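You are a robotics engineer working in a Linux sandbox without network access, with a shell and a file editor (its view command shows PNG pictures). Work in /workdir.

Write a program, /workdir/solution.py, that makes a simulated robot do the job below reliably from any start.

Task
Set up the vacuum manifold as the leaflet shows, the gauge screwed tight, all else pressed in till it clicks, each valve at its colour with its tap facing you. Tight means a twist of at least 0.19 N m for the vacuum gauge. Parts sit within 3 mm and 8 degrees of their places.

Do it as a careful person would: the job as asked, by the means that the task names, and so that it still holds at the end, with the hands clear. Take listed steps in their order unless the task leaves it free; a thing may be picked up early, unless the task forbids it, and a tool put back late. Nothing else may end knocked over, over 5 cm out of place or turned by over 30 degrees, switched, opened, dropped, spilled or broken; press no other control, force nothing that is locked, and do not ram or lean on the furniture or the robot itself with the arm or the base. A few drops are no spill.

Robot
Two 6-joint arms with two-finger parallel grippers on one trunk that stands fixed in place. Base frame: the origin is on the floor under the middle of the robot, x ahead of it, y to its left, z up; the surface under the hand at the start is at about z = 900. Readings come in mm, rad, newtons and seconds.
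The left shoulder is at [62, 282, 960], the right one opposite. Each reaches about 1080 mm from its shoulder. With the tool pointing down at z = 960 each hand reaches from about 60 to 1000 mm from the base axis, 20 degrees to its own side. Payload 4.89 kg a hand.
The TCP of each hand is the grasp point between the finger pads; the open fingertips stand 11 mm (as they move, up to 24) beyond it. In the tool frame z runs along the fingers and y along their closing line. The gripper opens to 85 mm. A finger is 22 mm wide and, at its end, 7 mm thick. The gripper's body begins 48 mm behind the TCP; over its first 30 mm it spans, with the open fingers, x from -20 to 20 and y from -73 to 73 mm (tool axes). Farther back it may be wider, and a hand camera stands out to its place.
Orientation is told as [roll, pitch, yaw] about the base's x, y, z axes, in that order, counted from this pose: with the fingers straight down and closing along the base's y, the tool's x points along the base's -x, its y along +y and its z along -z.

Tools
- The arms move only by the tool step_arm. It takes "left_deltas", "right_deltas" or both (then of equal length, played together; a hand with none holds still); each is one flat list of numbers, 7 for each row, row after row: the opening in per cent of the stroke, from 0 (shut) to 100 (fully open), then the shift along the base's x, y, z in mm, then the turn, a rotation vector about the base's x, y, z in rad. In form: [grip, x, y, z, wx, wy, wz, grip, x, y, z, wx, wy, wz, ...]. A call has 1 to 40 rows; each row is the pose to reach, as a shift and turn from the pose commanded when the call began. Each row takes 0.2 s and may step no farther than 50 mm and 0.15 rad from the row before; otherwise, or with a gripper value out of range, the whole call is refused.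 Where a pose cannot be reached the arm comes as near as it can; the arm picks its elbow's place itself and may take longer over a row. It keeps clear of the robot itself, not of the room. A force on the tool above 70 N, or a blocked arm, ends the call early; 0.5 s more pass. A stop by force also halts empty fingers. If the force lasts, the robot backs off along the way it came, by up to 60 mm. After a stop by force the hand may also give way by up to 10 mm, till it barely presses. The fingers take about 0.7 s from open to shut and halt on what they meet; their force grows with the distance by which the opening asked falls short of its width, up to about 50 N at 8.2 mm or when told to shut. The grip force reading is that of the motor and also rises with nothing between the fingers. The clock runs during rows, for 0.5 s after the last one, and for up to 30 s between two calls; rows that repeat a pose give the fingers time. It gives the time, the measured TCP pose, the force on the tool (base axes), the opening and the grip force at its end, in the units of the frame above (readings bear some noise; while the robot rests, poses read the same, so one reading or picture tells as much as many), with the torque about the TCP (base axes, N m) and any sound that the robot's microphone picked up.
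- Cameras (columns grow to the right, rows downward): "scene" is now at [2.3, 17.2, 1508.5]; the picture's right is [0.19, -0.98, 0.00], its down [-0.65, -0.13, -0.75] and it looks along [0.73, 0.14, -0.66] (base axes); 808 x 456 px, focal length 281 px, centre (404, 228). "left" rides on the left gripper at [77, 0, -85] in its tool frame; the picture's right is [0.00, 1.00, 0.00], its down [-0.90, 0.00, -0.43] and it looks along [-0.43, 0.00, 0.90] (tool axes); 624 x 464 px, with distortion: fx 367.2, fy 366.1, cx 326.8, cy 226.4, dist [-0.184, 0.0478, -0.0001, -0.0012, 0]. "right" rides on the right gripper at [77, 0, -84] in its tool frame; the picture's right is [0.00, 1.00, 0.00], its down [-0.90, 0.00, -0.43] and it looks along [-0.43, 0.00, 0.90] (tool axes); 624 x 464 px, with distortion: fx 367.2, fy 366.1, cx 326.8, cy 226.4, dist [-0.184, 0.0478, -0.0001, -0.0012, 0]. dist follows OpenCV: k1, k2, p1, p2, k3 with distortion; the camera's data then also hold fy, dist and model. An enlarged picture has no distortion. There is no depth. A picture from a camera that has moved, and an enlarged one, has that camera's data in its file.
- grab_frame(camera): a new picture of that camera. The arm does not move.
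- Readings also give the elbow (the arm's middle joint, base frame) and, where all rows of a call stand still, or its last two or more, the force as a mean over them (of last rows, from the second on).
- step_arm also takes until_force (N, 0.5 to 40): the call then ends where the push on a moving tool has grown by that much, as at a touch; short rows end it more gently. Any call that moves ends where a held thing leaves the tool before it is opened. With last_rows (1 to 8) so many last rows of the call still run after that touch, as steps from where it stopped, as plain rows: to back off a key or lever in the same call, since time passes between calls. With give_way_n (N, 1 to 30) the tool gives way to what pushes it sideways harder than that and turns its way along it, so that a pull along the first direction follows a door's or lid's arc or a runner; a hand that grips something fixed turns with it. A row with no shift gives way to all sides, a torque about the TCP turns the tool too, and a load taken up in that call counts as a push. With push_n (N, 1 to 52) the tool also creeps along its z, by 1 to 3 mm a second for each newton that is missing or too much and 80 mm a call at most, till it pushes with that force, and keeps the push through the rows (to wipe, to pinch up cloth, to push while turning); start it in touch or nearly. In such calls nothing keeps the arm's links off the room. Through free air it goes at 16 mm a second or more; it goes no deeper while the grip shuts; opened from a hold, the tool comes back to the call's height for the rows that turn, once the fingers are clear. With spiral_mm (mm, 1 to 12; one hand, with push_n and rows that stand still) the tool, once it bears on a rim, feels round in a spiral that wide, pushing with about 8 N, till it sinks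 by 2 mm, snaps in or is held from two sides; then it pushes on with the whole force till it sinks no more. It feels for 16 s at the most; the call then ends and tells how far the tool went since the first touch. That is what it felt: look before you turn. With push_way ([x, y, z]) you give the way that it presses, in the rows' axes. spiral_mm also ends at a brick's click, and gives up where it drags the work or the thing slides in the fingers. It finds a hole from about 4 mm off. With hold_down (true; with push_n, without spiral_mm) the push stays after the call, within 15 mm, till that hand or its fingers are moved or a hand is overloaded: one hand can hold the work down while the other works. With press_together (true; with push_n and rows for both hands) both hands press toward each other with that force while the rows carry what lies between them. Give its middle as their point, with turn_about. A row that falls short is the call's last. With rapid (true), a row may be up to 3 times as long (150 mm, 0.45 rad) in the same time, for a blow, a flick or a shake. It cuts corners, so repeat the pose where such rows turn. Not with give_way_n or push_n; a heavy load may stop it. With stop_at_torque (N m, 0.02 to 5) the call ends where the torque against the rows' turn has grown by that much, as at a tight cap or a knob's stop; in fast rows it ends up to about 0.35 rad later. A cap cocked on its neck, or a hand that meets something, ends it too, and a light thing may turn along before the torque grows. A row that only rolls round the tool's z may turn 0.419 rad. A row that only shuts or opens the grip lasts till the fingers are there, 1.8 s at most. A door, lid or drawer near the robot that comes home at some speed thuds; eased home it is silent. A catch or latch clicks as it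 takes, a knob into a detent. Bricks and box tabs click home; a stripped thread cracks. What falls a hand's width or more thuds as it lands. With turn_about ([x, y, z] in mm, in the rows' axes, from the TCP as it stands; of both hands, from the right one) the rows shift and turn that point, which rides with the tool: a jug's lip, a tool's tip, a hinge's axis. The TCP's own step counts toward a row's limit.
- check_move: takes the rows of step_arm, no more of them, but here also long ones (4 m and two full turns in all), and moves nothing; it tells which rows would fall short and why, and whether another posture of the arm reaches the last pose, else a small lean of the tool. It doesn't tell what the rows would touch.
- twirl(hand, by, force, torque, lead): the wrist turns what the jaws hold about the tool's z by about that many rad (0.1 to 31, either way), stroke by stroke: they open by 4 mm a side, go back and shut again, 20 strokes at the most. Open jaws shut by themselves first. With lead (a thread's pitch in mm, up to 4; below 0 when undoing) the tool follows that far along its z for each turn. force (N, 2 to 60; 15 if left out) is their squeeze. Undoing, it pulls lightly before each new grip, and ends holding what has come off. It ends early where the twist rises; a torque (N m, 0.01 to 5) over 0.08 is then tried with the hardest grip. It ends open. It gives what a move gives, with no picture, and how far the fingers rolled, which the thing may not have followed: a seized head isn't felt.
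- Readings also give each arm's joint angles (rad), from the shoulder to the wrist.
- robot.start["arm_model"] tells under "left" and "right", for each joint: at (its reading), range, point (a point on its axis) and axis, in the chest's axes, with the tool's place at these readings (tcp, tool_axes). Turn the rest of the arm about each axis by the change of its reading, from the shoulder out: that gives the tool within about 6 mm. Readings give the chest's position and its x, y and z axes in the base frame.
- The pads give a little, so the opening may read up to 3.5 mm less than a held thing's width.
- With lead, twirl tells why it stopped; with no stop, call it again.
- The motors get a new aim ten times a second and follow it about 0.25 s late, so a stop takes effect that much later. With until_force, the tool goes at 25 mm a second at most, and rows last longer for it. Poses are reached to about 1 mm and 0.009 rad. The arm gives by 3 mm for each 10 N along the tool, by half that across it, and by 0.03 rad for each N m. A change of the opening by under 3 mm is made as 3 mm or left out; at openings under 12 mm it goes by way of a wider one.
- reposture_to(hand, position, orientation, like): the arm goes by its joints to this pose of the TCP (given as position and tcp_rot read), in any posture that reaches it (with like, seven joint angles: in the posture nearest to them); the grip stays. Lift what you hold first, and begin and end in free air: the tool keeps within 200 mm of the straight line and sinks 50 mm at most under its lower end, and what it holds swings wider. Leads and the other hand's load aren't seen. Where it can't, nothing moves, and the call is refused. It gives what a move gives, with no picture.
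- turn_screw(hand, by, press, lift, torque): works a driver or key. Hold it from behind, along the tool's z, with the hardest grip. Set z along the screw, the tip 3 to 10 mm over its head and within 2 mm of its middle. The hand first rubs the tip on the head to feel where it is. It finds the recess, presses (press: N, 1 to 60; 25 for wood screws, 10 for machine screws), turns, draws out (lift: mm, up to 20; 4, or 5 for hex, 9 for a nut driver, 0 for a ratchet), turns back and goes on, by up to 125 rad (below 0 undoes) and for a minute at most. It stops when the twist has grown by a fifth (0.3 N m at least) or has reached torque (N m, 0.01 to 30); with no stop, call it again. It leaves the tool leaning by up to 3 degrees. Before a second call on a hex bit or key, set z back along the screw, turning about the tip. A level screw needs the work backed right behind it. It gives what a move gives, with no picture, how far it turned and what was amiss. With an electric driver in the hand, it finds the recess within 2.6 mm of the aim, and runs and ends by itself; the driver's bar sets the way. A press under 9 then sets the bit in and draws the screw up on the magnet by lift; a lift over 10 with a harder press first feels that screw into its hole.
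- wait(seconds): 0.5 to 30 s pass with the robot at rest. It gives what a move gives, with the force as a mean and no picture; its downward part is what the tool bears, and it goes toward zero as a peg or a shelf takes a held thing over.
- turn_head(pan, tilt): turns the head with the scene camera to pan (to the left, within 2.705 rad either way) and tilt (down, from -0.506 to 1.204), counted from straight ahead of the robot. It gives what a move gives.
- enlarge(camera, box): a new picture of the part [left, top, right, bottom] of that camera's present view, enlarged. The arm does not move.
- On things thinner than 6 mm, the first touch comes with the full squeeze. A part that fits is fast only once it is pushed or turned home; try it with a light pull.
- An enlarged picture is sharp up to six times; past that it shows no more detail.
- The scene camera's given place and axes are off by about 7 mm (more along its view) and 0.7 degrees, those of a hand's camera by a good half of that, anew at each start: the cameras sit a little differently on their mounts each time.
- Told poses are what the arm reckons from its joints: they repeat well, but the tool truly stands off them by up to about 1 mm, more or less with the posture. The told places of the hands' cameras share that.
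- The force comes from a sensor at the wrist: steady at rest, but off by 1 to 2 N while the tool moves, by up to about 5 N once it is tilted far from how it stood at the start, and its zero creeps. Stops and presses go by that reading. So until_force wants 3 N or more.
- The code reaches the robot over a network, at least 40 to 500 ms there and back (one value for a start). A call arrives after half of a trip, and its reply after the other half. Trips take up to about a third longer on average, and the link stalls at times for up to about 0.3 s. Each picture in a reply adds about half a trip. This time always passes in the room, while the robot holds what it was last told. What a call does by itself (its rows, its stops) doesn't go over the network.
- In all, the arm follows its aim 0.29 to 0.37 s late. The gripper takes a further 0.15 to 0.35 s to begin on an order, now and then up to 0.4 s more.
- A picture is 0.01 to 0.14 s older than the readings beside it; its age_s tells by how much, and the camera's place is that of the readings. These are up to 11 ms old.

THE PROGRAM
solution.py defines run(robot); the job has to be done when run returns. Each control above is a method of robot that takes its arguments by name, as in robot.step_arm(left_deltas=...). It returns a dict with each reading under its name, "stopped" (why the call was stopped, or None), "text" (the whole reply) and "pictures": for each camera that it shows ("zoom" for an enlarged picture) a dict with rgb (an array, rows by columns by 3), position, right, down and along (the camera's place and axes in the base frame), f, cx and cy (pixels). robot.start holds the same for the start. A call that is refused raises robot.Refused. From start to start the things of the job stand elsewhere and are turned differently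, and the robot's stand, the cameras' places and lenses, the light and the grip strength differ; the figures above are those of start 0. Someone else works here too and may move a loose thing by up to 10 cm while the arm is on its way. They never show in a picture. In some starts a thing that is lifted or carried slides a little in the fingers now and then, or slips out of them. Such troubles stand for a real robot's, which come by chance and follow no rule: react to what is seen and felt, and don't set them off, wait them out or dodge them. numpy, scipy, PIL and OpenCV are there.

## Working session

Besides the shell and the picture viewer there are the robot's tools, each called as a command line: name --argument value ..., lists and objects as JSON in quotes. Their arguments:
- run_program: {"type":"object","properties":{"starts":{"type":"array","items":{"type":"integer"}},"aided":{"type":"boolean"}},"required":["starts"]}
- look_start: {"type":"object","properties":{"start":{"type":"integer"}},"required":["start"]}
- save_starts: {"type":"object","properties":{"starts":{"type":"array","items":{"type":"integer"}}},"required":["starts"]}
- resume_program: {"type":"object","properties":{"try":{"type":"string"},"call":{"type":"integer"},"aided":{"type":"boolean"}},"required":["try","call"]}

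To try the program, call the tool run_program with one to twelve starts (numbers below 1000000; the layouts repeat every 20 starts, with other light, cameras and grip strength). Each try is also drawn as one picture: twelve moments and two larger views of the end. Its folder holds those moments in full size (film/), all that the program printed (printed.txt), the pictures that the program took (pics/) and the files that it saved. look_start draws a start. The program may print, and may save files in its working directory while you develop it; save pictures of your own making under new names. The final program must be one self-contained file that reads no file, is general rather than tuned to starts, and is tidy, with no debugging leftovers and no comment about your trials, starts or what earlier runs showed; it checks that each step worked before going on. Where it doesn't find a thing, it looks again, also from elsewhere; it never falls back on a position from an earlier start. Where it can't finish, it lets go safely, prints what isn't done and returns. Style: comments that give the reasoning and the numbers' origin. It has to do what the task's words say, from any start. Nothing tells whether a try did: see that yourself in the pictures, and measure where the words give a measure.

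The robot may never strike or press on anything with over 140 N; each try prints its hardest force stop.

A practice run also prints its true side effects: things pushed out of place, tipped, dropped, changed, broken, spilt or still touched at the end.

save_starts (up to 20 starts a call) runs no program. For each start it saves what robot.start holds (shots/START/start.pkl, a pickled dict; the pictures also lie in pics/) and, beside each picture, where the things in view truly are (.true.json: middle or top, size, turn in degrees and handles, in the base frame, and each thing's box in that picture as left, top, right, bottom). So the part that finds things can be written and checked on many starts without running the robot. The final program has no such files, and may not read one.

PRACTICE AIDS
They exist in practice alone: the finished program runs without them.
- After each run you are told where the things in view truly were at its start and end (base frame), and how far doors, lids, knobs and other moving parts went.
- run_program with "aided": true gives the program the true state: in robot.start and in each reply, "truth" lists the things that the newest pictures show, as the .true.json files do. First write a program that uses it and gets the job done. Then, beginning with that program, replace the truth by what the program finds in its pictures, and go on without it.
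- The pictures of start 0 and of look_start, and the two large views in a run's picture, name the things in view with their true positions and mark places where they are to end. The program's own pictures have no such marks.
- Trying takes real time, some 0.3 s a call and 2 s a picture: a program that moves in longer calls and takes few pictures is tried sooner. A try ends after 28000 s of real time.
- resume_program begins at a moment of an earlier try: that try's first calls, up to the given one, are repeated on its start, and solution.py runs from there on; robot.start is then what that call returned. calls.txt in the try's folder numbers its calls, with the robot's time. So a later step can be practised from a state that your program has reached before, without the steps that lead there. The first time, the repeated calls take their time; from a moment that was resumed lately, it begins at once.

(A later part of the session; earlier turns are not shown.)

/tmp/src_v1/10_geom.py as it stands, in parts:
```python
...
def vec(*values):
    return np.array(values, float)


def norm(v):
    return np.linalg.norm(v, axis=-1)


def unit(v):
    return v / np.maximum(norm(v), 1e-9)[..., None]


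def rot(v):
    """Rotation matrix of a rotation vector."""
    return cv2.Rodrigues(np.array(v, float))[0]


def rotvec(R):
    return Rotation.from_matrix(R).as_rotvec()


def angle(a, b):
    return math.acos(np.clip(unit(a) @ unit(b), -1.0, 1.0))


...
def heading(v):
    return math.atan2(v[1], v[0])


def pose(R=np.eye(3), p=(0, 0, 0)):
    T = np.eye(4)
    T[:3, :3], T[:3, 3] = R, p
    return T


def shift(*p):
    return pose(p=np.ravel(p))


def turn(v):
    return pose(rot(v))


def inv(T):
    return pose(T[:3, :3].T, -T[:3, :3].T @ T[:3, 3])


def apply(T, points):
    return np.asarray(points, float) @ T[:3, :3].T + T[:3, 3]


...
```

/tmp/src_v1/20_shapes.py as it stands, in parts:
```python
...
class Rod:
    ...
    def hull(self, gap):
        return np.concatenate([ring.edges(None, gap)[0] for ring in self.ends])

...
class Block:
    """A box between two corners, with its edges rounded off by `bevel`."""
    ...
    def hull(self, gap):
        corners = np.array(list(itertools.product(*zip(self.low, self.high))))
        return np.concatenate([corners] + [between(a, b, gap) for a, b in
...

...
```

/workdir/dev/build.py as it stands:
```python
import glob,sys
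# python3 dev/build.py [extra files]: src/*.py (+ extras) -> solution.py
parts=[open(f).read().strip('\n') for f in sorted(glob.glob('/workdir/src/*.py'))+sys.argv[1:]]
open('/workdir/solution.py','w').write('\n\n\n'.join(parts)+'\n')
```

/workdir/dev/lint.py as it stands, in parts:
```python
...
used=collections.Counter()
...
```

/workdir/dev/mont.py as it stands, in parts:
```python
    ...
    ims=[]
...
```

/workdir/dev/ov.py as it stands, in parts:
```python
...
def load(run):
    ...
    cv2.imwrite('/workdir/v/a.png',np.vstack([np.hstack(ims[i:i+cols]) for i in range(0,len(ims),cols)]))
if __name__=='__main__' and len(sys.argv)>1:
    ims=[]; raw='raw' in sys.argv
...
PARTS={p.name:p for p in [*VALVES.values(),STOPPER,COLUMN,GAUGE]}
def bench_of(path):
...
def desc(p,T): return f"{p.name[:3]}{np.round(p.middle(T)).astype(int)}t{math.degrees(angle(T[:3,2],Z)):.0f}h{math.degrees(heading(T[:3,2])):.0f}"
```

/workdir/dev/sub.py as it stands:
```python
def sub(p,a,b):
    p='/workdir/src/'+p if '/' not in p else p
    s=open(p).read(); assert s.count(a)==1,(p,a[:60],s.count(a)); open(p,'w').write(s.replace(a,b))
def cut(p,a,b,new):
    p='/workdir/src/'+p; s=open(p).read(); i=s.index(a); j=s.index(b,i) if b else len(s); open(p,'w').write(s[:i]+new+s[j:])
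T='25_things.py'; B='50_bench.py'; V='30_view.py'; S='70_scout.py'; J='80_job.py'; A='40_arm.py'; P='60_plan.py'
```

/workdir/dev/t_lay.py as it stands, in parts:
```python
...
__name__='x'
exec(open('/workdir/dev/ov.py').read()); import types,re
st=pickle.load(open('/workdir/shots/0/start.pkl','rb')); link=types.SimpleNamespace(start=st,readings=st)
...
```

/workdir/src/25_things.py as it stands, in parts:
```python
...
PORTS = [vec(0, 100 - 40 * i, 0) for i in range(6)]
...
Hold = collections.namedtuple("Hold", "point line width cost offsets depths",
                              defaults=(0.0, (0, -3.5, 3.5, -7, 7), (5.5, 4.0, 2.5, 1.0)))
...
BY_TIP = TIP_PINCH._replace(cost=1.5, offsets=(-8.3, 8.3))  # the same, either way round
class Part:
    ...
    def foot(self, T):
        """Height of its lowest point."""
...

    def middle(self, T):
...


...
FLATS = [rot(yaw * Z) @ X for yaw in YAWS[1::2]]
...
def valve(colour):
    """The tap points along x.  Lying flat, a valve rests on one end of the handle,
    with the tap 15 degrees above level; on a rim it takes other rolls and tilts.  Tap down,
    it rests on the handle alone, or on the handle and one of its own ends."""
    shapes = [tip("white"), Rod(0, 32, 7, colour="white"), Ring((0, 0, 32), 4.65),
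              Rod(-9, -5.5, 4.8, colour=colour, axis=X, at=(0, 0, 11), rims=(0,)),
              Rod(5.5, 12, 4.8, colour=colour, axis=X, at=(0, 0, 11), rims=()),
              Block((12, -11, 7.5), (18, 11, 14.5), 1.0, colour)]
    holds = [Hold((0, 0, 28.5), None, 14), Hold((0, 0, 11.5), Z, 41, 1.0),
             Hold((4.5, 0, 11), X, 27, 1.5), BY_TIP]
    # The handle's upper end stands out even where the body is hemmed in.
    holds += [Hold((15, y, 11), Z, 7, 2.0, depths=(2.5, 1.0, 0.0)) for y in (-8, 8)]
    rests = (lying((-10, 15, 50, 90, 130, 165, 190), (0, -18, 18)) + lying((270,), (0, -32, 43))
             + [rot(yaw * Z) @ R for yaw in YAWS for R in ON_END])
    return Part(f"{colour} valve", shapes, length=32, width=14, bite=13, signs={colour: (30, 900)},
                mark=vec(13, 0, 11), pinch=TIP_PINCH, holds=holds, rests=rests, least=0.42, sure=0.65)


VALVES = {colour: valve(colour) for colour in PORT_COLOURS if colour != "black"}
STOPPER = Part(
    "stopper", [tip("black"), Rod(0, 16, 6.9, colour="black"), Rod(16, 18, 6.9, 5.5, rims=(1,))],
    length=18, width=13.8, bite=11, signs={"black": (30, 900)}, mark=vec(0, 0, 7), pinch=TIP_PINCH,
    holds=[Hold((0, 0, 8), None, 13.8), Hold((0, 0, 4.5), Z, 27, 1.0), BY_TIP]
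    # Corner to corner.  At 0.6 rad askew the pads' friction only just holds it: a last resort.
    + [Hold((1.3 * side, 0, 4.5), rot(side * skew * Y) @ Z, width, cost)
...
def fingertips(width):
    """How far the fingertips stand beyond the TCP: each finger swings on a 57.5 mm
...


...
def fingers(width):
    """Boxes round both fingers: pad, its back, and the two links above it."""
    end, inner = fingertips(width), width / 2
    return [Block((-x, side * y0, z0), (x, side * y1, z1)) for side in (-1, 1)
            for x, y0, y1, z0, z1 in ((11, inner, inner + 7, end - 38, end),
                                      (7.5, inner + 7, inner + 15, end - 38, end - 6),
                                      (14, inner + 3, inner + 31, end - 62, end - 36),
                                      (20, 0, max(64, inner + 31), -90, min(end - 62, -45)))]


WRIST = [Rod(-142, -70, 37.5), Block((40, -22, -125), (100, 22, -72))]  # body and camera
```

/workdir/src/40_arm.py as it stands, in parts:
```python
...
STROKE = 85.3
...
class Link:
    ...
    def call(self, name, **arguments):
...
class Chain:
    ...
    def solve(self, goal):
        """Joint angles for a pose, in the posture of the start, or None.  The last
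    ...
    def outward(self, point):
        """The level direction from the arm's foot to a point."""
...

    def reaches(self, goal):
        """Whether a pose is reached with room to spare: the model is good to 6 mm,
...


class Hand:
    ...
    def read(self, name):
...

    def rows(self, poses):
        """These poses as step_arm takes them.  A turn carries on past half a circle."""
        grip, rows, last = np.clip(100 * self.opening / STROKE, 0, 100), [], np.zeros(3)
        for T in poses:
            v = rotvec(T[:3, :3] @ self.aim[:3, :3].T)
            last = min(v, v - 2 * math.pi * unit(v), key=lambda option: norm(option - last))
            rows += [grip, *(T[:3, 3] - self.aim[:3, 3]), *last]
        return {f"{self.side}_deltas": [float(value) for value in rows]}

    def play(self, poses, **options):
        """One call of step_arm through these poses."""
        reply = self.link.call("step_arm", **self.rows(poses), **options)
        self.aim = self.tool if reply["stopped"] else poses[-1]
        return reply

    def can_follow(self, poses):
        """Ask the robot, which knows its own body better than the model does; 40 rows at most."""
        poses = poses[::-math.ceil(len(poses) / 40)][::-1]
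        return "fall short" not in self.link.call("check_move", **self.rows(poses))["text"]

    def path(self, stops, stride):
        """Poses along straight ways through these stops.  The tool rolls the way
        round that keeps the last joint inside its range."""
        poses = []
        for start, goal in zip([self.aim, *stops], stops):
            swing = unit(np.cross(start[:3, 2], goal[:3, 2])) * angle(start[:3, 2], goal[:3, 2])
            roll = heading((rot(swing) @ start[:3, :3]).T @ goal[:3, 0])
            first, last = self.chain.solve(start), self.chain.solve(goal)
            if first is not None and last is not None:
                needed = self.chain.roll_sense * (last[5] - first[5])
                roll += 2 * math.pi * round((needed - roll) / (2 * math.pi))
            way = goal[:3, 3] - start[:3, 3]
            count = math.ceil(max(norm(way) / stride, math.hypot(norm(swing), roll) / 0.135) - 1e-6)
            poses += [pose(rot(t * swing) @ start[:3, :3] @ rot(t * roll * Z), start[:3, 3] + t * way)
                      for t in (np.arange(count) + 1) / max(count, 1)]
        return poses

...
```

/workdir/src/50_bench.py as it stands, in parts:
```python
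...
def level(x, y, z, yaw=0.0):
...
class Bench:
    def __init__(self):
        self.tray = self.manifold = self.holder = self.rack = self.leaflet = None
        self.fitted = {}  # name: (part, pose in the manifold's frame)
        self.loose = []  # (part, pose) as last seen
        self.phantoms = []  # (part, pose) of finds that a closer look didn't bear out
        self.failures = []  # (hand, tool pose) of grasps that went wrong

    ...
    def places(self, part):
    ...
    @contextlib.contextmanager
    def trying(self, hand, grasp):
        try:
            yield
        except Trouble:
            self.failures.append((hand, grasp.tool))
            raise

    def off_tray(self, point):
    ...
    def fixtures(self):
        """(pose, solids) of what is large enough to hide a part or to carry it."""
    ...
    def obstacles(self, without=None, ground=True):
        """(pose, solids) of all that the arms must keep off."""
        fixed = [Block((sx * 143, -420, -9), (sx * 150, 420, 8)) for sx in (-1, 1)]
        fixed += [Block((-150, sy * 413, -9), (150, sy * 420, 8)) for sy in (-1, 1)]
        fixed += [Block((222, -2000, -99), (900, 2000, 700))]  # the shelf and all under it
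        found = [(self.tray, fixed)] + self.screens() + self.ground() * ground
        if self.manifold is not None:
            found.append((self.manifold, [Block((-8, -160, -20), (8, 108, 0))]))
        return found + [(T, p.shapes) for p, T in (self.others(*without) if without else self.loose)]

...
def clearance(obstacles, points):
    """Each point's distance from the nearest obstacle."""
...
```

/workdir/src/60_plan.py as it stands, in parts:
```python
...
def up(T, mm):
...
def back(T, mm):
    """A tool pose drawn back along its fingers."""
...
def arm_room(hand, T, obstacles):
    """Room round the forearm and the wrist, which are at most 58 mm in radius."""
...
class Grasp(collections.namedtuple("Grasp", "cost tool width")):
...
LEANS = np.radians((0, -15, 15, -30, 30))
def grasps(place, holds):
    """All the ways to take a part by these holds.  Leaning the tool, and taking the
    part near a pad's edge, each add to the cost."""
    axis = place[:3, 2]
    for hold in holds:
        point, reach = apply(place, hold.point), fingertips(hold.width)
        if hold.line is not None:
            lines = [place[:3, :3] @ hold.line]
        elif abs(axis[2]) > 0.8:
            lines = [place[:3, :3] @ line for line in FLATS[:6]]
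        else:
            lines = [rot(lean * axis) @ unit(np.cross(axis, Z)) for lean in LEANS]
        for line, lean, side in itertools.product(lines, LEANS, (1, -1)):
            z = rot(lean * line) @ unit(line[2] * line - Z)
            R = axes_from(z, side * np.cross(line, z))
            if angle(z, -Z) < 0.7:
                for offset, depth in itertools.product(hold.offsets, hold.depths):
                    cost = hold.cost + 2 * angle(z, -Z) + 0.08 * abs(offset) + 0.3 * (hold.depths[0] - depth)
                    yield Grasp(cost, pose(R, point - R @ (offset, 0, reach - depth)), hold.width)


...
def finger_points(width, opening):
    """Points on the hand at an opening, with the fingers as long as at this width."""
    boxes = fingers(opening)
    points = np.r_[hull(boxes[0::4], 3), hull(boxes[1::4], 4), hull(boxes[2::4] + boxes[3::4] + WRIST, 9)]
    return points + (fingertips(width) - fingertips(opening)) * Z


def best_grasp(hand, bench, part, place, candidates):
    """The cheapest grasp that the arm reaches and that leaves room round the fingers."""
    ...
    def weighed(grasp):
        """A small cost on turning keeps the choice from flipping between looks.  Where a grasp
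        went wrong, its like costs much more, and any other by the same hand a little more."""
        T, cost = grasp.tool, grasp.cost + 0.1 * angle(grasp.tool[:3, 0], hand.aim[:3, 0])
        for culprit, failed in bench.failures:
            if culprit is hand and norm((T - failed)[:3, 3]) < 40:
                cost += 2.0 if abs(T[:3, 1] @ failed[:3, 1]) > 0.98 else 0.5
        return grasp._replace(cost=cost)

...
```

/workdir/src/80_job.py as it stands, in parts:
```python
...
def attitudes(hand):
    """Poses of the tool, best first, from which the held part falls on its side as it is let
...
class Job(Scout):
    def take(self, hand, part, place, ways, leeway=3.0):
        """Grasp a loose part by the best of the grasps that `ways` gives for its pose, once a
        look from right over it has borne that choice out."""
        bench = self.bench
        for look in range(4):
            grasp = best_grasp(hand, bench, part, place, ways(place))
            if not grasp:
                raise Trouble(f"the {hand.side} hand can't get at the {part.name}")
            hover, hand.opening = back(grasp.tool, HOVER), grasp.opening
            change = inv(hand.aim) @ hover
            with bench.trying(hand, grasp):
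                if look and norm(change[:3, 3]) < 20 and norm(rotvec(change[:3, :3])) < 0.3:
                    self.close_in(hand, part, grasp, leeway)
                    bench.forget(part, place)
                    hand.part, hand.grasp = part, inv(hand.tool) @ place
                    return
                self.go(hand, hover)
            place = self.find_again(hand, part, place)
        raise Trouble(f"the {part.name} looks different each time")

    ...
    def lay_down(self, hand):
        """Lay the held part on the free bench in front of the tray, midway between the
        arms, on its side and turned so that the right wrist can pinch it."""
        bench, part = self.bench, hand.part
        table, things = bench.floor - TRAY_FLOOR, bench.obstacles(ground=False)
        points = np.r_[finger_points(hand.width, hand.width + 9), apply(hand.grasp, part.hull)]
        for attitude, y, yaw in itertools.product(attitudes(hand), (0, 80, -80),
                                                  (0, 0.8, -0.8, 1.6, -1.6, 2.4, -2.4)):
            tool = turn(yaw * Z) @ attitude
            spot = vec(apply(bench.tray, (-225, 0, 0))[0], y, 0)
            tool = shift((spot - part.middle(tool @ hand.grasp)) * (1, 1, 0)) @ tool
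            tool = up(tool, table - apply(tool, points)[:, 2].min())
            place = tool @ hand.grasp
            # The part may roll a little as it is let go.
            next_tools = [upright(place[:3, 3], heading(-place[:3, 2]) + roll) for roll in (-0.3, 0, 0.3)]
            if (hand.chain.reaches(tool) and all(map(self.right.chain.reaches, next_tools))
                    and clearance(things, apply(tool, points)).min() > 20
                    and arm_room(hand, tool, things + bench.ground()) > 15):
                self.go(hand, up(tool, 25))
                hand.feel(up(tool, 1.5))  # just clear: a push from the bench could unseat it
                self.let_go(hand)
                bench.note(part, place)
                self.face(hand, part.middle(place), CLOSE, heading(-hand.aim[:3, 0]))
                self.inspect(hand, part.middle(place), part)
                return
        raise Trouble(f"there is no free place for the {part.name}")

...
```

View /workdir/v/a.png

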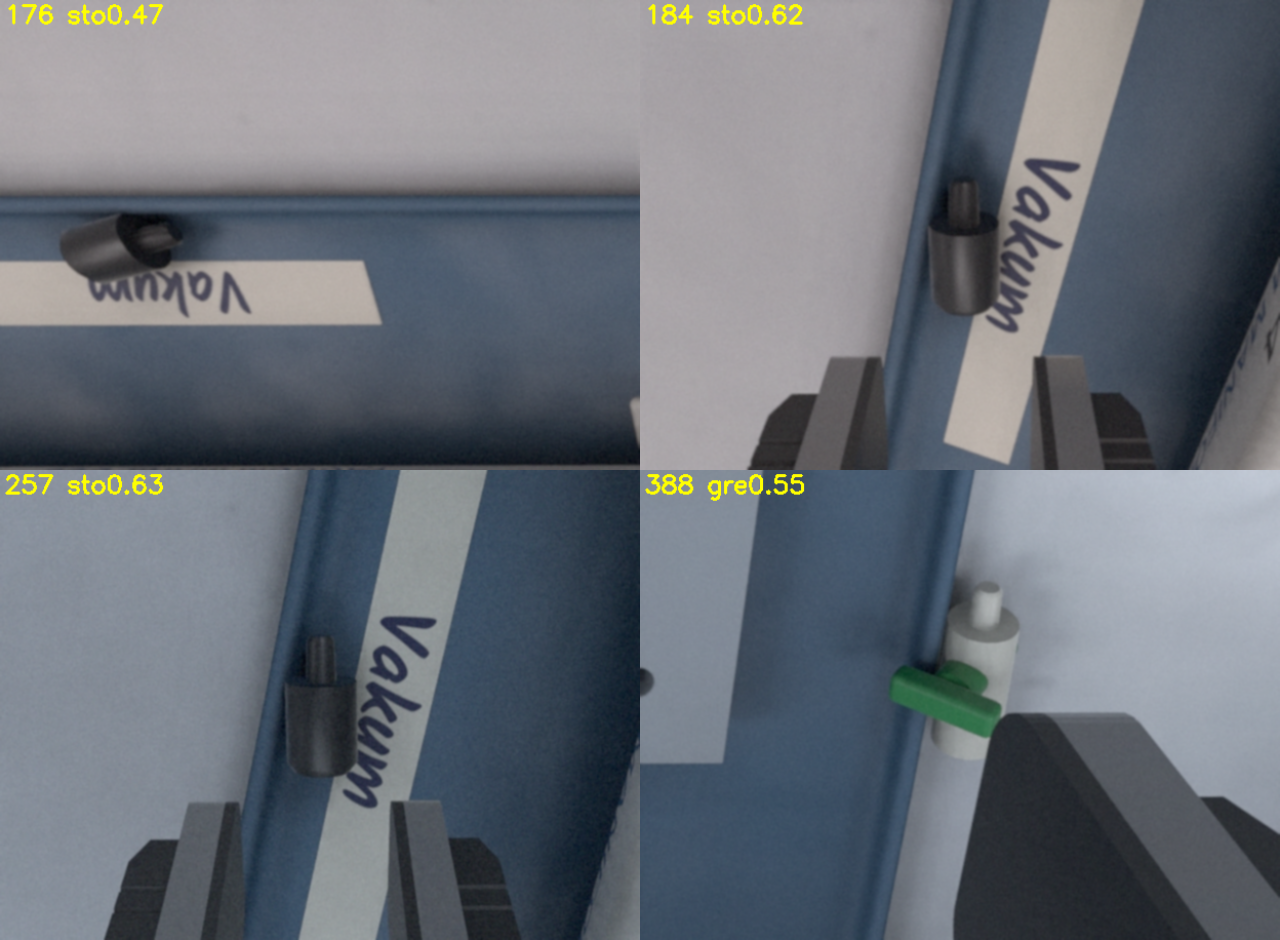

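```bash
cd /workdir && python3 - <<'EOF'
exec(open('/workdir/dev/ov.py').read().replace("__name__=='__main__'","False"))
d,D=load('035_start2')
V={e['n']:e for e in D['views']}
for n,s,p,mx in ((184,189,[676.3, 108.4, 938.7],761),(219,224,[676.1, 108.3, 937.0],762),(257,262,[677.5, 107.0, 942.2],763)):
    b=bench_of(d+f'/s{s}.pkl'); T=V[n]['tool'].copy(); T[:3,3]=p
    print('width',V[n]['width'],'z',T[:3,2],'y',T[:3,1],'man',b.manifold[:3,3])
    for i,port in enumerate(PORTS):
        q=apply(b.manifold,port); ring=np.array([q+7.5*vec(math.cos(a),math.sin(a),0) for a in np.arange(0,6.28,.2)])
        L=apply(inv(T),ring); k=np.abs(L[:,1]).argmin()
        if abs(L[k,0])<60: print('  port',i+1,L[k].round(1))
    for y in (-40,-20,0,20): print('  edge',apply(inv(T)@b.manifold,vec(-34,y-20,-12)).round(1))
    print('  boxes',[round(float(clearance(b.obstacles(without=(STOPPER,b.places(STOPPER)[0]),ground=False),apply(T,hull([x],2))).min()),1) for x in fingers(20.8)+WRIST])
print(fingertips(20.8),fingertips(85.3))
EOF
grep -n "fingers met" -B3 runs/032_start62/printed.txt | head -20; cat dev/t_lay.py
```

```text
width 21.1 z [-0.25 -0.06 -0.97] y [ 0.94  0.21 -0.26] man [761.21 145.33 963.46]
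  port 3 [ 36.7  78.4 -46.6]
  port 4 [ -2.3  70.  -44.2]
  port 5 [-41.4  61.6 -41.8]
  edge [-33.6  40.  -23.5]
  edge [-14.1  44.2 -24.7]
  edge [  5.4  48.4 -25.9]
  edge [ 24.9  52.6 -27.1]
  boxes [7.0, 14.7, 42.5, 47.0, 14.2, 21.9, 2.7, 2.6, 40.7, 53.0]
width 20.5 z [-0.25 -0.06 -0.97] y [ 0.94  0.21 -0.25] man [761.88 145.37 963.39]
  port 3 [ 36.4  79.1 -48.1]
  port 4 [ -2.6  70.7 -45.8]
  port 5 [-41.6  62.2 -43.5]
  edge [-33.9  40.5 -25.3]
  edge [-14.4  44.7 -26.4]
  edge [  5.2  48.9 -27.6]
  edge [ 24.7  53.2 -28.8]
  boxes [5.5, 13.1, 41.0, 46.7, 13.8, 22.9, 3.3, 2.1, 40.1, 53.5]
width 20.8 z [-0.3   0.2  -0.93] y [ 0.94  0.21 -0.26] man [762.89 145.52 963.61]
  port 3 [ 48.7  79.6 -32.4]
  port 4 [ 10.3  71.6 -40.3]
  port 5 [-28.1  63.5 -48.2]
  edge [-25.7  41.9 -28.5]
  edge [ -6.5  45.9 -24.5]
  edge [ 12.7  49.9 -20.6]
  edge [ 31.9  54.  -16.6]
  boxes [8.6, 17.0, 42.7, 45.0, 16.4, 22.5, 2.9, 0.6, 38.2, 58.0]
24.303468481410448 11.014202253363628
1-With the stopper in port 3: the stopper isn't where it was.
2:With the stopper in port 6: the fingers met something beside the stopper.
3:With the stopper in port 6: the fingers met something beside the stopper.
4:With the stopper in port 6: the fingers met something beside the stopper.
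5:With the stopper in port 6: the fingers met something beside the stopper.
# best relocation grasp for each loose stopper/valve in logged layouts
__name__='x'
exec(open('/workdir/dev/ov.py').read()); import types,re
st=pickle.load(open('/workdir/shots/0/start.pkl','rb')); link=types.SimpleNamespace(start=st,readings=st)
H=[Hand(link,'left'),Hand(link,'right')]
seen=set()
for d in sorted(glob.glob('/workdir/runs/030*')+glob.glob('/workdir/runs/02[34]*'),reverse=True):
    k=int(d.split('start')[1])%20
    if k in seen: continue
    seen.add(k); b=bench_of(min(glob.glob(d+'/s*[0-9].pkl'),key=lambda s:int(re.findall(r'\d+',s)[-1]))); out=[]
    for p,T in b.loose:
        if p is STOPPER:
            pi=best_grasp(H[1],b,p,T,pinches(p,T)); g=best_grasp(H[0],b,p,T,grasps(T,p.holds))
            out.append(f"pinch {pi and round(pi.cost,1)} move {g and (round(g.cost,1),g.width)}".replace('np.float64',''))
    print(k,' | '.join(out))
print([round(e['width'],1) for e in load('030_start55')[1]['views'][:2]],[round(e['width'],1) for e in load('030_start58')[1]['views'][:2]])
```

```bash
cd /workdir && grep -E "grasp|STEP|shut" runs/035_start2/log.txt | sed -n '/^262 /,/^349 /p' | cut -c1-120 | head -20; grep -E "grasp left" runs/035_start13/log.txt | sed -n '/^35[0-9] /,/^366 /p' | head -3; cat > dev/t_why.py <<'EOF'
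# why is there no grasp?  python3 dev/t_why.py RUN state part
__name__='x'
exec(open('/workdir/dev/ov.py').read()); import types,re,collections
d=glob.glob(f'/workdir/runs/{sys.argv[1]}*')[0]; S=pickle.load(open(f'{d}/s{sys.argv[2]}.pkl','rb')); b=bench_of(f'{d}/s{sys.argv[2]}.pkl')
st=pickle.load(open('/workdir/shots/0/start.pkl','rb')); link=types.SimpleNamespace(start=st,readings=st)
for part,place in [(p,T) for p,T in b.loose if sys.argv[3] in p.name]:
  print(desc(part,place))
  for hand in (Hand(link,'left'),Hand(link,'right')):
    ground, others = b.ground(), b.obstacles(without=(part, place), ground=False); body = apply(place, hull(part.shapes, 1.5))
    for k,hold in enumerate(part.holds):
        C=collections.Counter(); ar=-99
        for g in grasps(place,[hold]):
            T, points = g.tool, finger_points(g.width, g.opening)
            if clearance(ground, apply(T, points)).min() < 0.7: C['ground']+=1; continue
            room = clearance(others, apply(T, points)).min()
            if room<0.3: C['room']+=1; continue
            if clearance([(T, fingers(g.width + 2.4) + fingers(g.opening))], body).min() < 0.3: C['self']+=1; continue
            way = np.concatenate([apply(back(T, mm), points) for mm in (8, 18, 35)])
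            if not clearance(others, way).min() > min(room, 2) - 0.3: C['way']+=1; continue
            if not (hand.chain.reaches(T) and hand.chain.reaches(back(T, 55))): C['reach']+=1; continue
            a=arm_room(hand, T, others + ground); ar=max(ar,a)
            C['arm' if a<=10 else 'OK']+=1
        print(' ',hand.side,k,hold.width,dict(C),round(ar,1))
EOF
python3 dev/t_why.py 035_start13 388 green
```

```text
262  434.3 STEP the stopper in port 6 4 ['col[ 773 -140  941]t1', 'col[ 843 -190  942]t0', 'col[ 843 -140  942]t0', 'col
291  462.1     grasp right None 0.0s
291  462.1     grasp left c8.68 w13.8 lean15 yaw-77 [675.28 107.86 933.13] 2.0s
291  462.1     grasp right c8.61 w13.8 lean21 yaw-81 [675.39 108.59 934.1 ] 2.1s
291  462.1      grasp left c8.68 w13.8 lean15 yaw-77 [675.28 107.86 933.13] 2.0s
295  499.7      grasp left c8.45 w13.8 lean15 yaw-77 [675.34 107.99 933.2 ] 2.0s
299  509.9      shut left 13.1 59.9 [0.1 0.3 1.3]
309  526.3     grasp right c0.84 w5.6 lean0 yaw103 [578.28  16.66 925.29] 0.0s
309  526.3      grasp right c0.84 w5.6 lean0 yaw103 [578.28  16.66 925.29] 0.0s
315  536.5      grasp right c0.67 w5.6 lean0 yaw102 [578.43  16.68 925.33] 0.0s
319  544.4      shut right 5.1 56.9 [ 0.  -0.4  0.2]
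329  565.5      shut left 13.4 59.9 [ 0.1 -1.   1.4]
349  591.3 STEP the valve in port 1 0 ['col[ 773 -140  941]t1', 'col[ 843 -190  942]t0', 'col[ 843 -140  942]t0', 'col[ 
355  726.5     grasp left c2.70 w41 lean15 yaw96 [884.73 551.23 927.13] 0.7s
355  726.5      grasp left c2.70 w41 lean15 yaw96 [884.73 551.23 927.13] 0.7s
360  742.8      grasp left c2.26 w41 lean15 yaw97 [884.79 555.02 926.02] 0.5s
gre[893 537 910]t98h4
  left 0 14 {'ground': 820, 'room': 20} -99
  left 1 41 {'ground': 178, 'room': 16, 'reach': 4, 'way': 2} -99
  left 2 27 {} -99
  left 3 5.6 {'room': 150, 'ground': 186} -99
  left 4 7 {'room': 70, 'reach': 71, 'way': 9} -99
  left 5 7 {'room': 101, 'self': 16, 'reach': 25, 'ground': 8} -99
  right 0 14 {'ground': 820, 'room': 20} -99
  right 1 41 {'ground': 178, 'room': 16, 'reach': 4, 'way': 2} -99
  right 2 27 {} -99
  right 3 5.6 {'room': 150, 'ground': 186} -99
  right 4 7 {'room': 70, 'reach': 71, 'way': 9} -99
  right 5 7 {'room': 101, 'self': 16, 'reach': 25, 'ground': 8} -99
```

```bash
cd /workdir && sed -n '/^579 /,/^598 /p' runs/035_start2/log.txt | grep -v "fit " | cut -c1-170 | head -40; sed -n '580,600p' runs/035_start2/calls.txt | cut -c1-200
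```

```text
579  993.3 STEP the valve in port 5 0 ['col[ 773 -140  942]t0', 'col[ 843 -191  942]t0', 'col[ 843 -140  942]t0', 'col[ 773 -191  942]t0', 'gau[ 808 -249  950]t0', 'blu[7
579  993.3 fit_part blue valve 
579  993.3  fetch blue valve 
579  993.3   seek blue valve
579  993.3     grasp right None 0.0s
579  993.3     grasp left c0.15 w14 lean0 yaw169 [711.09 374.5  929.78] 0.1s
579  993.3     grasp right None 4.3s
579  993.3   take left blue valve  
579  993.3      grasp left c0.15 w14 lean0 yaw169 [711.09 374.5  929.78] 0.1s
584 1009.7      spot 0.44 blu[728 371 911]t91
584 1009.7      grasp left c0.00 w14 lean0 yaw169 [711.65 374.66 929.84] 0.1s
588 1021.5      shut left 13.4 59.5 [0.  0.  0.5]
589 1023.8   lay_down left
594 1023.8    !! there is no clear way for the left arm
With the valve in port 5: there is no clear way for the left arm.
594 1023.8 STEP the valve in port 5 1 ['col[ 773 -140  942]t0', 'col[ 843 -191  942]t0', 'col[ 843 -140  942]t0', 'col[ 773 -191  942]t0', 'gau[ 808 -249  950]t0']
594 1023.8 recover blue valve 
595 1026.4    shut left 13.4 59.5 [ 0.  -0.2 -0.4]
595 1026.4  find_manifold right
597 1029.3     . step_arm left  ['heard: thud'] [580.5, 372.9, 1094.6] [0.5, 0.0, -0.2]
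598 1030.8   INJECT blue valve carry left [ 580.1  372.7 1095. ]
580 998.6 s check_move
581 1003.7 s step_arm
582 1007.6 s step_arm
583 1009.7 s step_arm
584 1009.8 s enlarge
585 1015.2 s step_arm
586 1017.5 s step_arm
587 1019.8 s step_arm
588 1021.5 s step_arm
589 1023.8 s step_arm
590 1024.1 s check_move
591 1024.5 s check_move
592 1024.7 s check_move
593 1025.0 s check_move
594 1025.3 s check_move
595 1026.4 s step_arm
596 1026.6 s check_move
597 1029.3 s step_arm
598 1030.8 s wait
599 1032.5 s step_arm
600 1032.7 s check_move
```

```bash
cd /workdir && python3 - <<'EOF'
__name__='x'
exec(open('/workdir/dev/ov.py').read()); import types
d='/workdir/runs/035_start2'; S=pickle.load(open(d+'/s594.pkl','rb')); b=bench_of(d+'/s594.pkl')
st=S['start']; st['pictures']['scene']=None
link=types.SimpleNamespace(start=st,readings=dict(st,left_gripper_width=13.4))
L=Hand(link,'left'); R=Hand(link,'right'); L.__dict__.update(S['hands']['left']); L.part=PARTS[L.part]
print(L.aim.round(2),L.grasp.round(2),L.chain.solve(L.aim))
class J(Job):
    def __init__(s): s.bench=b; s.left=L; s.right=R
    def go(s,h,g):
        print('goal',g.round(2),h.chain.solve(g)); P=h.path([up(h.aim,80),up(g,100),g],25); print(len(P))
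        for T in P[::4]: print(T[:3,3].round(),h.chain.solve(T).round(2))
        print(np.array(h.rows(P)['left_deltas']).reshape(-1,7)[::4].round(2)); raise SystemExit
J().lay_down(L)
EOF
grep ASK runs/034*/log.txt | cut -c1-700
```

```text
[[  0.98  -0.19   0.   711.65]
 [ -0.19  -0.98   0.   374.66]
 [  0.     0.    -1.   989.84]
 [  0.     0.     0.     1.  ]] [[ 0.   -0.01 -1.   28.91]
 [ 0.96 -0.28  0.01  0.36]
 [-0.28 -0.96  0.01 19.81]
 [ 0.    0.    0.    1.  ]] [-0.14  0.4   1.48  1.88  1.57  2.81]
goal [[  0.98  -0.19   0.   565.16]
 [ -0.19  -0.98   0.     3.74]
 [  0.     0.    -1.   951.97]
 [  0.     0.     0.     1.  ]] [ 0.48  0.44  1.53  1.97  1.57 -2.85]
55
[ 712.  375. 1010.] [-0.14  0.39  1.45  1.83  1.57  2.81]
[ 709.  367. 1069.] [-0.13  0.35  1.34  1.69  1.57  2.69]
[ 696.  335. 1068.] [-0.08  0.33  1.37  1.7   1.57  2.2 ]
[ 684.  304. 1066.] [-0.03  0.32  1.4   1.71  1.57  1.72]
[ 671.  272. 1065.] [0.02 0.3  1.42 1.72 1.57 1.23]
[ 659.  241. 1063.] [0.08 0.29 1.43 1.73 1.57 0.75]
[ 646.  209. 1062.] [0.13 0.29 1.44 1.73 1.57 0.27]
[ 634.  177. 1060.] [ 0.18  0.29  1.45  1.74  1.57 -0.21]
[ 621.  146. 1059.] [ 0.24  0.3   1.44  1.74  1.57 -0.69]
[ 609.  114. 1057.] [ 0.29  0.3   1.44  1.74  1.57 -1.17]
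[ 596.   83. 1056.] [ 0.35  0.32  1.42  1.74  1.57 -1.65]
[ 584.   51. 1054.] [ 0.4   0.34  1.4   1.74  1.57 -2.13]
[ 571.   20. 1053.] [ 0.46  0.36  1.38  1.73  1.57 -2.61]
[ 565.    4. 1002.] [ 0.48  0.39  1.46  1.85  1.57 -2.85]
[[   0.      0.      0.     20.      0.      0.      0.  ]
 [   0.     -3.12   -7.89   79.62    0.      0.     -0.13]
 [   0.    -15.58  -39.46   78.1     0.      0.     -0.67]
 [   0.    -28.05  -71.03   76.58    0.      0.     -1.2 ]
 [   0.    -40.52 -102.6    75.06   -0.     -0.     -1.74]
 [   0.    -52.99 -134.16   73.54   -0.     -0.     -2.27]
 [   0.    -65.45 -165.73   72.02   -0.     -0.     -2.81]
 [   0.    -77.92 -197.3    70.5     0.      0.     -3.34]
 [   0.    -90.39 -228.87   68.97    0.      0.     -3.88]
 [   0.   -102.86 -260.43   67.45    0.      0.     -4.41]
 [   0.   -115.32 -292.     65.93    0.      0.     -4.95]
 [   0.   -127.79 -323.57   64.41    0.      0.     -5.48]
 [   0.   -140.26 -355.14   62.89    0.      0.     -6.02]
 [   0.   -146.49 -370.92   12.13    0.      0.      0.  ]]
  2    4.7 ASK 11 True 0.2 {'stopped': None, 'text': 'every row is in reach', 'every row is in reach': ''}
  2    4.7 ASK 15 True 0.2 {'stopped': None, 'text': 'every row is in reach', 'every row is in reach': ''}
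  2    4.7 ASK 16 True 0.4 {'stopped': None, 'text': 'every row is in reach', 'every row is in reach': ''}
  2    4.7 ASK 16 False 0.25 {'stopped': None, 'text': 'left hand would fall short: row 16 (row 16: joint 3 at its end (1 is at the shoulder); short by 30.0 mm and 0.035 rad; no clear posture reaches the last pose from here; it does with the tool turned by [-0.524, 0.0, 0.0] rad about the base axes)', 'left hand would fall short': 'row 16 (row 16: joint 3 at its end (1 is at the shoulder); short by 30.0 mm and 0.035 rad; no clear posture reaches the last pose from here; it does with the tool turned by [-0.524, 0.0, 0.0] rad about the base axes)'}
  2    4.7 ASK 16 True 0.18 {'stopped': None, 'text': 'every row is in reach', 'every row is in reach': ''}
  2    4.7 ASK 18 False 0.25 {'stopped': None, 'text': 'left hand would fall short: row 17, 18 (row 17: the arm would meet the other arm; short by 28.0 mm and 0.0 rad; no clear posture reaches the last pose from here; it does with the tool turned by [-0.524, 0.0, 0.0] rad about the base axes)', 'left hand would fall short': 'row 17, 18 (row 17: the arm would meet the other arm; short by 28.0 mm and 0.0 rad; no clear posture reaches the last pose from here; it does with the tool turned by [-0.524, 0.0, 0.0] rad about the base axes)'}
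  2    4.7 ASK 21 False 0.25 {'stopped': None, 'text': 'left hand would fall short: row 14, 15, 16, 17, 18, 19, 20, 21 (row 14: joint 3 at its end (1 is at the shoulder); short by 31.0 mm and 0.0 rad; no clear posture reaches the last pose from here)', 'left hand would fall short': 'row 14, 15, 16, 17, 18, 19, 20, 21 (row 14: joint 3 at its end (1 is at the shoulder); short by 31.0 mm and 0.0 rad; no clear posture reaches the last pose from here)'}
```

```bash
cd /workdir && cp -r src /tmp/src_v2 && cat > /tmp/e7.py <<'EOF'
exec(open('/workdir/dev/sub.py').read())
sub(T,'''    """Boxes round both fingers: pad, its back, and the two links above it."""''','''    """Boxes round both fingers: the pad, its back, and the links that slope out from it."""''')
sub(T,'''                                      (14, inner + 3, inner + 31, end - 62, end - 36),
                                      (20, 0, max(64, inner + 31), -90, min(end - 62, -45)))]''','''                                      (14, inner + 3, min(inner + 34, 74), end - 54, end - 36),
                                      (14, inner, min(inner + 42, 74), end - 70, end - 54),
                                      (20, 0, max(64, inner + 31), -90, min(end - 62, -45)))]''')
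sub(P,'''    points = np.r_[hull(boxes[0::4], 3), hull(boxes[1::4], 4), hull(boxes[2::4] + boxes[3::4] + WRIST, 9)]''',
'''    points = np.concatenate([hull([box], gap) for box, gap in zip(boxes + WRIST, (3, 4, 9, 9, 9) * 2 + (9, 9))])''')
cut(A,'    def rows(self, poses):','    def play(self','''    def rows(self, poses):
        """These poses as step_arm takes them."""
        grip, rows = np.clip(100 * self.opening / STROKE, 0, 100), []
        for T in poses:
            rows += [grip, *(T[:3, 3] - self.aim[:3, 3]), *rotvec(T[:3, :3] @ self.aim[:3, :3].T)]
        return {f"{self.side}_deltas": [float(value) for value in rows]}

''')
cut(A,'    def can_follow(self, poses):','    def path(self','''    def can_follow(self, poses):
        """Ask the robot, which knows its own body better than the model does.  The last joint
        is kept as it is for this, so that no row turns by over half a circle."""
        asked, now = [], self.read("joint angles")[self.chain.used[5]]
        for T in poses[::-math.ceil(len(poses) / 40)][::-1]:  # 40 rows at most
            joints = self.chain.solve(T)
            asked.append(T if joints is None else T @ turn(self.chain.roll_sense * (now - joints[5]) * Z))
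        return "fall short" not in self.link.call("check_move", **self.rows(asked))["text"]

''')
sub(B,'''        self.failures = []  # (hand, tool pose) of grasps that went wrong''','''        self.failures = []  # (hand, tool pose) where taking or laying down a part went wrong''')
sub(B,'''    def trying(self, hand, grasp):
        try:
            yield
        except Trouble:
            self.failures.append((hand, grasp.tool))
            raise
''','''    def trying(self, hand, tool):
        try:
            yield
        except Trouble:
            self.failures.append((hand, tool))
            raise

    def failed_near(self, hand, point):
        return [T for culprit, T in self.failures if culprit is hand and norm((T[:3, 3] - point)[:2]) < 40]
''')
sub(P,'''        for culprit, failed in bench.failures:
            if culprit is hand and norm((T - failed)[:3, 3]) < 40:
                cost += 2.0 if abs(T[:3, 1] @ failed[:3, 1]) > 0.98 else 0.5
''','''        for failed in bench.failed_near(hand, T[:3, 3]):
            cost += 2.0 if abs(T[:3, 1] @ failed[:3, 1]) > 0.98 else 0.5
''')
sub(J,'with bench.trying(hand, grasp):','with bench.trying(hand, grasp.tool):')
sub(J,'''        for attitude, y, yaw in itertools.product(attitudes(hand), (0, 80, -80),
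                                                  (0, 0.8, -0.8, 1.6, -1.6, 2.4, -2.4)):
            tool = turn(yaw * Z) @ attitude
            spot = vec(apply(bench.tray, (-225, 0, 0))[0], y, 0)
''','''        spots = sorted((vec(apply(bench.tray, (-225, 0, 0))[0], y, 0) for y in (0, 80, -80)),
                       key=lambda spot: len(bench.failed_near(hand, spot)))
        for attitude, spot, yaw in itertools.product(attitudes(hand), spots,
                                                     (0, 0.8, -0.8, 1.6, -1.6, 2.4, -2.4)):
            tool = turn(yaw * Z) @ attitude
''')
sub(J,'''                self.go(hand, up(tool, 25))
''','''                with bench.trying(hand, tool):
                    self.go(hand, up(tool, 25))
''')
sub(P,'''        if hold.line is not None:
            lines = [place[:3, :3] @ hold.line]
        elif abs(axis[2]) > 0.8:
            lines = [place[:3, :3] @ line for line in FLATS[:6]]
        else:
            lines = [rot(lean * axis) @ unit(np.cross(axis, Z)) for lean in LEANS]
        for line, lean, side in itertools.product(lines, LEANS, (1, -1)):
''','''        if hold.line is not None:
            # As a last resort the pads come 15 degrees off square, and turn the part to suit.
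            square = place[:3, :3] @ hold.line
            lines = [(rot(skew * unit(np.cross(square, Z))) @ square, 4.0 * bool(skew)) for skew in LEANS[:3]]
        elif abs(axis[2]) > 0.8:
            lines = [(place[:3, :3] @ line, 0) for line in FLATS[:6]]
        else:
            lines = [(rot(lean * axis) @ unit(np.cross(axis, Z)), 0) for lean in LEANS]
        for (line, extra), lean, side in itertools.product(lines, LEANS, (1, -1)):
''')
sub(P,'''                    cost = hold.cost + 2 * angle(z, -Z) + 0.08 * abs(offset) + 0.3 * (hold.depths[0] - depth)
                    yield Grasp(cost, pose(R, point - R @ (offset, 0, reach - depth)), hold.width)''','''                    cost = 2 * angle(z, -Z) + 0.08 * abs(offset) + 0.3 * (hold.depths[0] - depth)
                    yield Grasp(hold.cost + extra + cost, pose(R, point - R @ (offset, 0, reach - depth)),
                                hold.width)''')
EOF
python3 /tmp/e7.py && python3 dev/build.py && python3 dev/lint.py; python3 dev/t_why.py 035_start13 388 green | head -7;  python3 dev/t_why.py 035_start2 189 stopper; grep -n "fingers(" src/*.py | cut -c1-150
```

```text
unused def run
unused arg edges eye
unused arg edges eye
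unused arg edges eye
unused arg edges gap
max line 112 lines 2104 triple blank 0
gre[893 537 910]t98h4
  left 0 14 {'ground': 820, 'room': 20} -99
  left 1 41 {'ground': 546, 'room': 45, 'reach': 4, 'way': 2, 'self': 3} -99
  left 2 27 {'ground': 120} -99
  left 3 5.6 {'room': 150, 'ground': 186} -99
  left 4 7 {'room': 215, 'reach': 71, 'way': 9, 'self': 155} -99
  left 5 7 {'room': 300, 'self': 73, 'reach': 25, 'ground': 52} -99
sto[669 110 910]t90h-77
  left 0 13.8 {'room': 154, 'ground': 686} -99
  left 1 27 {'room': 112, 'ground': 488} -99
  left 2 5.6 {'room': 96, 'ground': 240} -99
  left 3 28.1 {'room': 115, 'ground': 484, 'OK': 1} 35.8
  left 4 26.8 {'room': 114, 'ground': 486} -99
  left 5 28.1 {'room': 112, 'ground': 488} -99
  left 6 26.8 {'room': 124, 'ground': 476} -99
  right 0 13.8 {'room': 154, 'ground': 686} -99
  right 1 27 {'room': 112, 'ground': 488} -99
  right 2 5.6 {'room': 96, 'ground': 240} -99
  right 3 28.1 {'room': 115, 'ground': 484, 'reach': 1} -99
  right 4 26.8 {'room': 114, 'ground': 486} -99
  right 5 28.1 {'room': 112, 'ground': 488} -99
  right 6 26.8 {'room': 124, 'ground': 476} -99
src/25_things.py:166:def fingers(width):
src/40_arm.py:215:        view.tool, view.screens = self.tool, [(self.tool, fingers(max(self.width - 1.2, 0)))]
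src/60_plan.py:34:    points = hull(fingers(max(hand.width, hand.opening)) + WRIST, 12)
src/60_plan.py:57:    points = hull(fingers(hand.opening) + WRIST, 12)
src/60_plan.py:107:    boxes = fingers(opening)
src/60_plan.py:137:        if clearance([(T, fingers(grasp.width + 2.4) + fingers(grasp.opening))], body).min() < 0.3:
```

```bash
cd /workdir && cat dev/mc.py | head -40; python3 - <<'EOF'
import json,glob
for f in sorted(glob.glob('/workdir/shots/0/**/*.true.json',recursive=True))[:1]:
    for t in (lambda d:d if isinstance(d,list) else d.get('things',d))(json.load(open(f))):
        if 'tray' in str(t) or 'vacuum man' in str(t): print(t)
EOF
```

```text
exec(open('/workdir/dev/lib.py').read()); import types
st=pickle.load(open('/workdir/shots/0/start.pkl','rb')); link=types.SimpleNamespace(start=st,readings=st)
H=[Hand(link,'left'),Hand(link,'right')]
rng=np.random.default_rng(int(sys.argv[1]))
b=Bench(); b.tray=level(707,110,904); b.holder=b.tray@shift(0,300,0); b.manifold=b.tray@shift(-46,35,60)
for p in (STOPPER,VALVES['red']):
    n=0;cs=[];t0=time.time()
    while n<120:
        R=rot(rng.uniform(0,6.3)*Z)@rot(math.pi/2*Y)@rot(math.radians(90+(0 if p is STOPPER else rng.choice([15,165])))*Z)
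        T=pose(R,(rng.uniform(-150,150),rng.uniform(130,420),0)); T=b.tray@up(T,-p.foot(T))
        c=clearance(b.obstacles(ground=False),apply(T,hull(p.shapes,1.5))).min()
        if not 0<c<8: continue
        n+=1; g=best_grasp(H[0],b,p,T,grasps(T,p.holds)); cs.append(g.cost if g else 99)
        L=inv(b.tray)@T
        if not g or g.cost>5.5: print(p.name,L[:3,3].round(0),L[:3,2].round(2),L[:3,0].round(2),round(c,1),g and (round(g.cost,1),g.width))
    print(p.name,np.percentile(cs,[25,50,75,90,97]),time.time()-t0)
{'name': 'vacuum manifold', 'centre': [607.0, 108.0, 934.0], 'size': [324.0, 100.0, 60.0], 'yaw': -90.0, 'tilt': 0, 'foot_top_z': [904.0, 964.0], 'box': [58, 196, 310, 276]}
{'name': 'manifold tray', 'centre': [657.0, 110.0, 906.0], 'size': [840.0, 300.0, 12.0], 'yaw': -90.0, 'tilt': 0, 'foot_top_z': [900.0, 912.0], 'box': [-11, 157, 527, 349]}
```

```bash
cd /workdir && cat > dev/mc2.py <<'EOF'
# dropped parts that rest against a rim or fixture, near the ways they are carried
exec(open('/workdir/dev/lib.py').read()); import types
exec(os.environ.get('PATCH',''))
st=pickle.load(open('/workdir/shots/0/start.pkl','rb')); link=types.SimpleNamespace(start=st,readings=st)
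H=[Hand(link,'left'),Hand(link,'right')]
rng=np.random.default_rng(1)
b=Bench(); b.tray=level(757,110,904); b.holder=b.tray@shift(0,300,0); b.manifold=b.tray@shift(-46,35,60); b.rack=b.tray@shift(0,-300,0)
true=[(b.tray,[Block((sx*146,-420,-9),(sx*150,420,8)) for sx in(-1,1)]+[Block((-150,sy*416,-9),(150,sy*420,8)) for sy in(-1,1)])]+b.fixtures()
for p in [dict(s=STOPPER,v=VALVES['red'])[k] for k in sys.argv[1]]:
    n=0;cs=[];t0=time.time()
    while n<40:
        R=rot(rng.uniform(0,6.3)*Z)@rot(math.pi/2*Y)@rot(math.radians(90+(0 if p is STOPPER else rng.choice([15,165])))*Z)
        x,y=rng.uniform(-175,30),rng.uniform(-160,250)
        T=pose(R,(x,y,0)); T=b.tray@up(T,-p.foot(T)-4*(x<-148))
        c=clearance(true,apply(T,hull(p.shapes,1.5))).min()
        if not 0<c<2: continue
        n+=1; g=best_grasp(H[0],b,p,T,grasps(T,p.holds)); cs.append(g.cost if g else 99)
        L=inv(b.tray)@T
        if not g: print(p.name,p.middle(L).round(0),round(math.degrees(heading(L[:3,2]))),round(math.degrees(heading(L[:3,0]))) if p is not STOPPER else '')
    print(p.name,np.percentile(cs,[25,50,75,90,97]).round(1),'none',cs.count(99),round(time.time()-t0))
EOF
grep -n "^import\|^exec" dev/lib.py; sed -i 's/^exec(open(.\/workdir\/dev\/lib.py.).read()); import types$/exec(open("\/workdir\/dev\/lib.py").read()); import types,os/' dev/mc2.py; (python3 dev/mc2.py s > /tmp/a.txt &  python3 dev/mc2.py v > /tmp/b.txt; wait); cat /tmp/a.txt /tmp/b.txt
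```

```text
1:import glob,pickle,sys,json,time
39:import os
stopper [-136.   93.    7.] -60 
stopper [-138.   36.    7.] -77 
stopper [ 1.3  2.4  3.4  4.9 83.6] none 2 22
red valve [0.8 2.  2.1 2.2 3.4] none 0 13
```

```bash
cd /workdir && cp /tmp/src_v2/60_plan.py src/60_plan.py && cat > /tmp/e8.py <<'EOF'
exec(open('/workdir/dev/sub.py').read())
sub(P,'''    boxes = fingers(opening)
    points = np.r_[hull(boxes[0::4], 3), hull(boxes[1::4], 4), hull(boxes[2::4] + boxes[3::4] + WRIST, 9)]''',
'''    boxes = fingers(opening)
    points = np.r_[hull(boxes[:2], 3), hull(boxes[2:4], 4), hull(boxes[4:] + WRIST, 9)]''')
cut(T,'    return [Block((-x, side * y0, z0), (x, side * y1, z1)) for side in (-1, 1)','\n\nWRIST','''    spans = ((11, inner, inner + 7, end - 38, end), (7.5, inner + 7, inner + 15, end - 38, end - 6),
             (14, inner + 3, min(inner + 34, 74), end - 54, end - 36),
             (14, inner, min(inner + 42, 74), end - 70, end - 54),
             (20, 0, max(64, inner + 31), -90, min(end - 62, -45)))
    return [Block((-x, side * y0, z0), (x, side * y1, z1)) for x, y0, y1, z0, z1 in spans for side in (-1, 1)]
''')
sub(P,'''        for culprit, failed in bench.failures:
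            if culprit is hand and norm((T - failed)[:3, 3]) < 40:
                cost += 2.0 if abs(T[:3, 1] @ failed[:3, 1]) > 0.98 else 0.5
''','''        for failed in bench.failed_near(hand, T[:3, 3]):
            cost += 2.0 if abs(T[:3, 1] @ failed[:3, 1]) > 0.98 else 0.5
''')
sub(B,'sx * 143','sx * 145'); sub(B,'sy * 413','sy * 415')
sub(T,'''             Hold((4.5, 0, 11), X, 27, 1.5), BY_TIP]''','''             Hold((4.5, 0, 11), X, 27, 1.5), Hold((15, 0, 11), Y, 22, 2.0, depths=(2.5, 1.0)), BY_TIP]''')
sub(P,'angle(z, -Z) < 0.7:','angle(z, -Z) < 0.8:')
EOF
python3 /tmp/e8.py && python3 dev/build.py && python3 dev/lint.py | tail -1; python3 dev/t_why.py 035_start13 388 green | head -8;  python3 dev/t_why.py 035_start2 189 stopper | head -8; python3 dev/mc2.py s
```

```text
max line 110 lines 2100 triple blank 0
gre[893 537 910]t98h4
  left 0 14 {'ground': 980, 'room': 20} -99
  left 1 41 {'ground': 178, 'room': 16, 'reach': 4, 'way': 2} -99
  left 2 27 {} -99
  left 3 22 {'ground': 46, 'room': 14} -99
  left 4 5.6 {'room': 158, 'ground': 242} -99
  left 5 7 {'room': 70, 'reach': 71, 'way': 9} -99
  left 6 7 {'room': 95, 'self': 22, 'reach': 25, 'ground': 8} -99
sto[669 110 910]t90h-77
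  left 0 13.8 {'room': 154, 'ground': 846} -99
  left 1 27 {'room': 110, 'ground': 88, 'OK': 2} 25.5
  left 2 5.6 {'room': 96, 'ground': 304} -99
  left 3 28.1 {'room': 113, 'ground': 84, 'OK': 3} 35.8
  left 4 26.8 {'room': 114, 'ground': 86} -99
  left 5 28.1 {'room': 112, 'ground': 88} -99
  left 6 26.8 {'room': 112, 'ground': 88} -99
stopper [1.1 2.4 3.4 4.9 7.7] none 0 17
```

```bash
cd /workdir && cat > /tmp/e9.py <<'EOF'
exec(open('/workdir/dev/sub.py').read())
sub(T,'''             Hold((4.5, 0, 11), X, 27, 1.5), Hold((15, 0, 11), Y, 22, 2.0, depths=(2.5, 1.0)), BY_TIP]''','''             Hold((4.5, 0, 11), X, 27, 1.5), BY_TIP]''')
sub(P,'angle(z, -Z) < 0.8:','angle(z, -Z) < 0.7:')
EOF
python3 /tmp/e9.py && python3 dev/build.py && python3 - <<'EOF'
__name__='x'
exec(open('/workdir/dev/ov.py').read()); import types
d='/workdir/runs/035_start13'; S=pickle.load(open(d+'/s388.pkl','rb')); b=bench_of(d+'/s388.pkl'); st=S['start']
link=types.SimpleNamespace(start=st,readings=st); L=Hand(link,'left')
p=VALVES['green']; place=b.places(p)[0]; out={}
others=b.obstacles(without=(p,place),ground=False)
for g in grasps(place,p.holds):
    pts=finger_points(g.width,g.opening)
    if clearance(b.ground(),apply(g.tool,pts)).min()<.7 or clearance(others,apply(g.tool,pts)).min()<.3: continue
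    def need(T): return next((mm for mm in range(0,200,3) if L.chain.reaches(shift(-mm*L.chain.outward(T[:3,3]))@T)),999)
    out[(g.width,*g.tool[:3,2].round(1),round(heading(-g.tool[:3,0]),1))]=need(g.tool),need(back(g.tool,55))
for k,v in out.items(): print([float(x) for x in k],v)
EOF
```

```text
[41.0, -0.1, -0.0, -1.0, 1.6] (0, 21)
[41.0, -0.2, 0.2, -1.0, 1.6] (0, 12)
[41.0, -0.2, 0.5, -0.9, -1.6] (0, 3)
[41.0, -0.2, 0.5, -0.9, 1.6] (0, 3)
[7.0, -0.1, -0.0, -1.0, 1.6] (0, 24)
[7.0, -0.1, -0.3, -1.0, 1.7] (9, 39)
[7.0, -0.2, 0.2, -1.0, -1.5] (0, 15)
[7.0, -0.2, 0.2, -1.0, 1.6] (0, 15)
[7.0, -0.2, 0.5, -0.9, -1.6] (0, 9)
[7.0, -0.2, 0.5, -0.9, 1.6] (0, 9)
```

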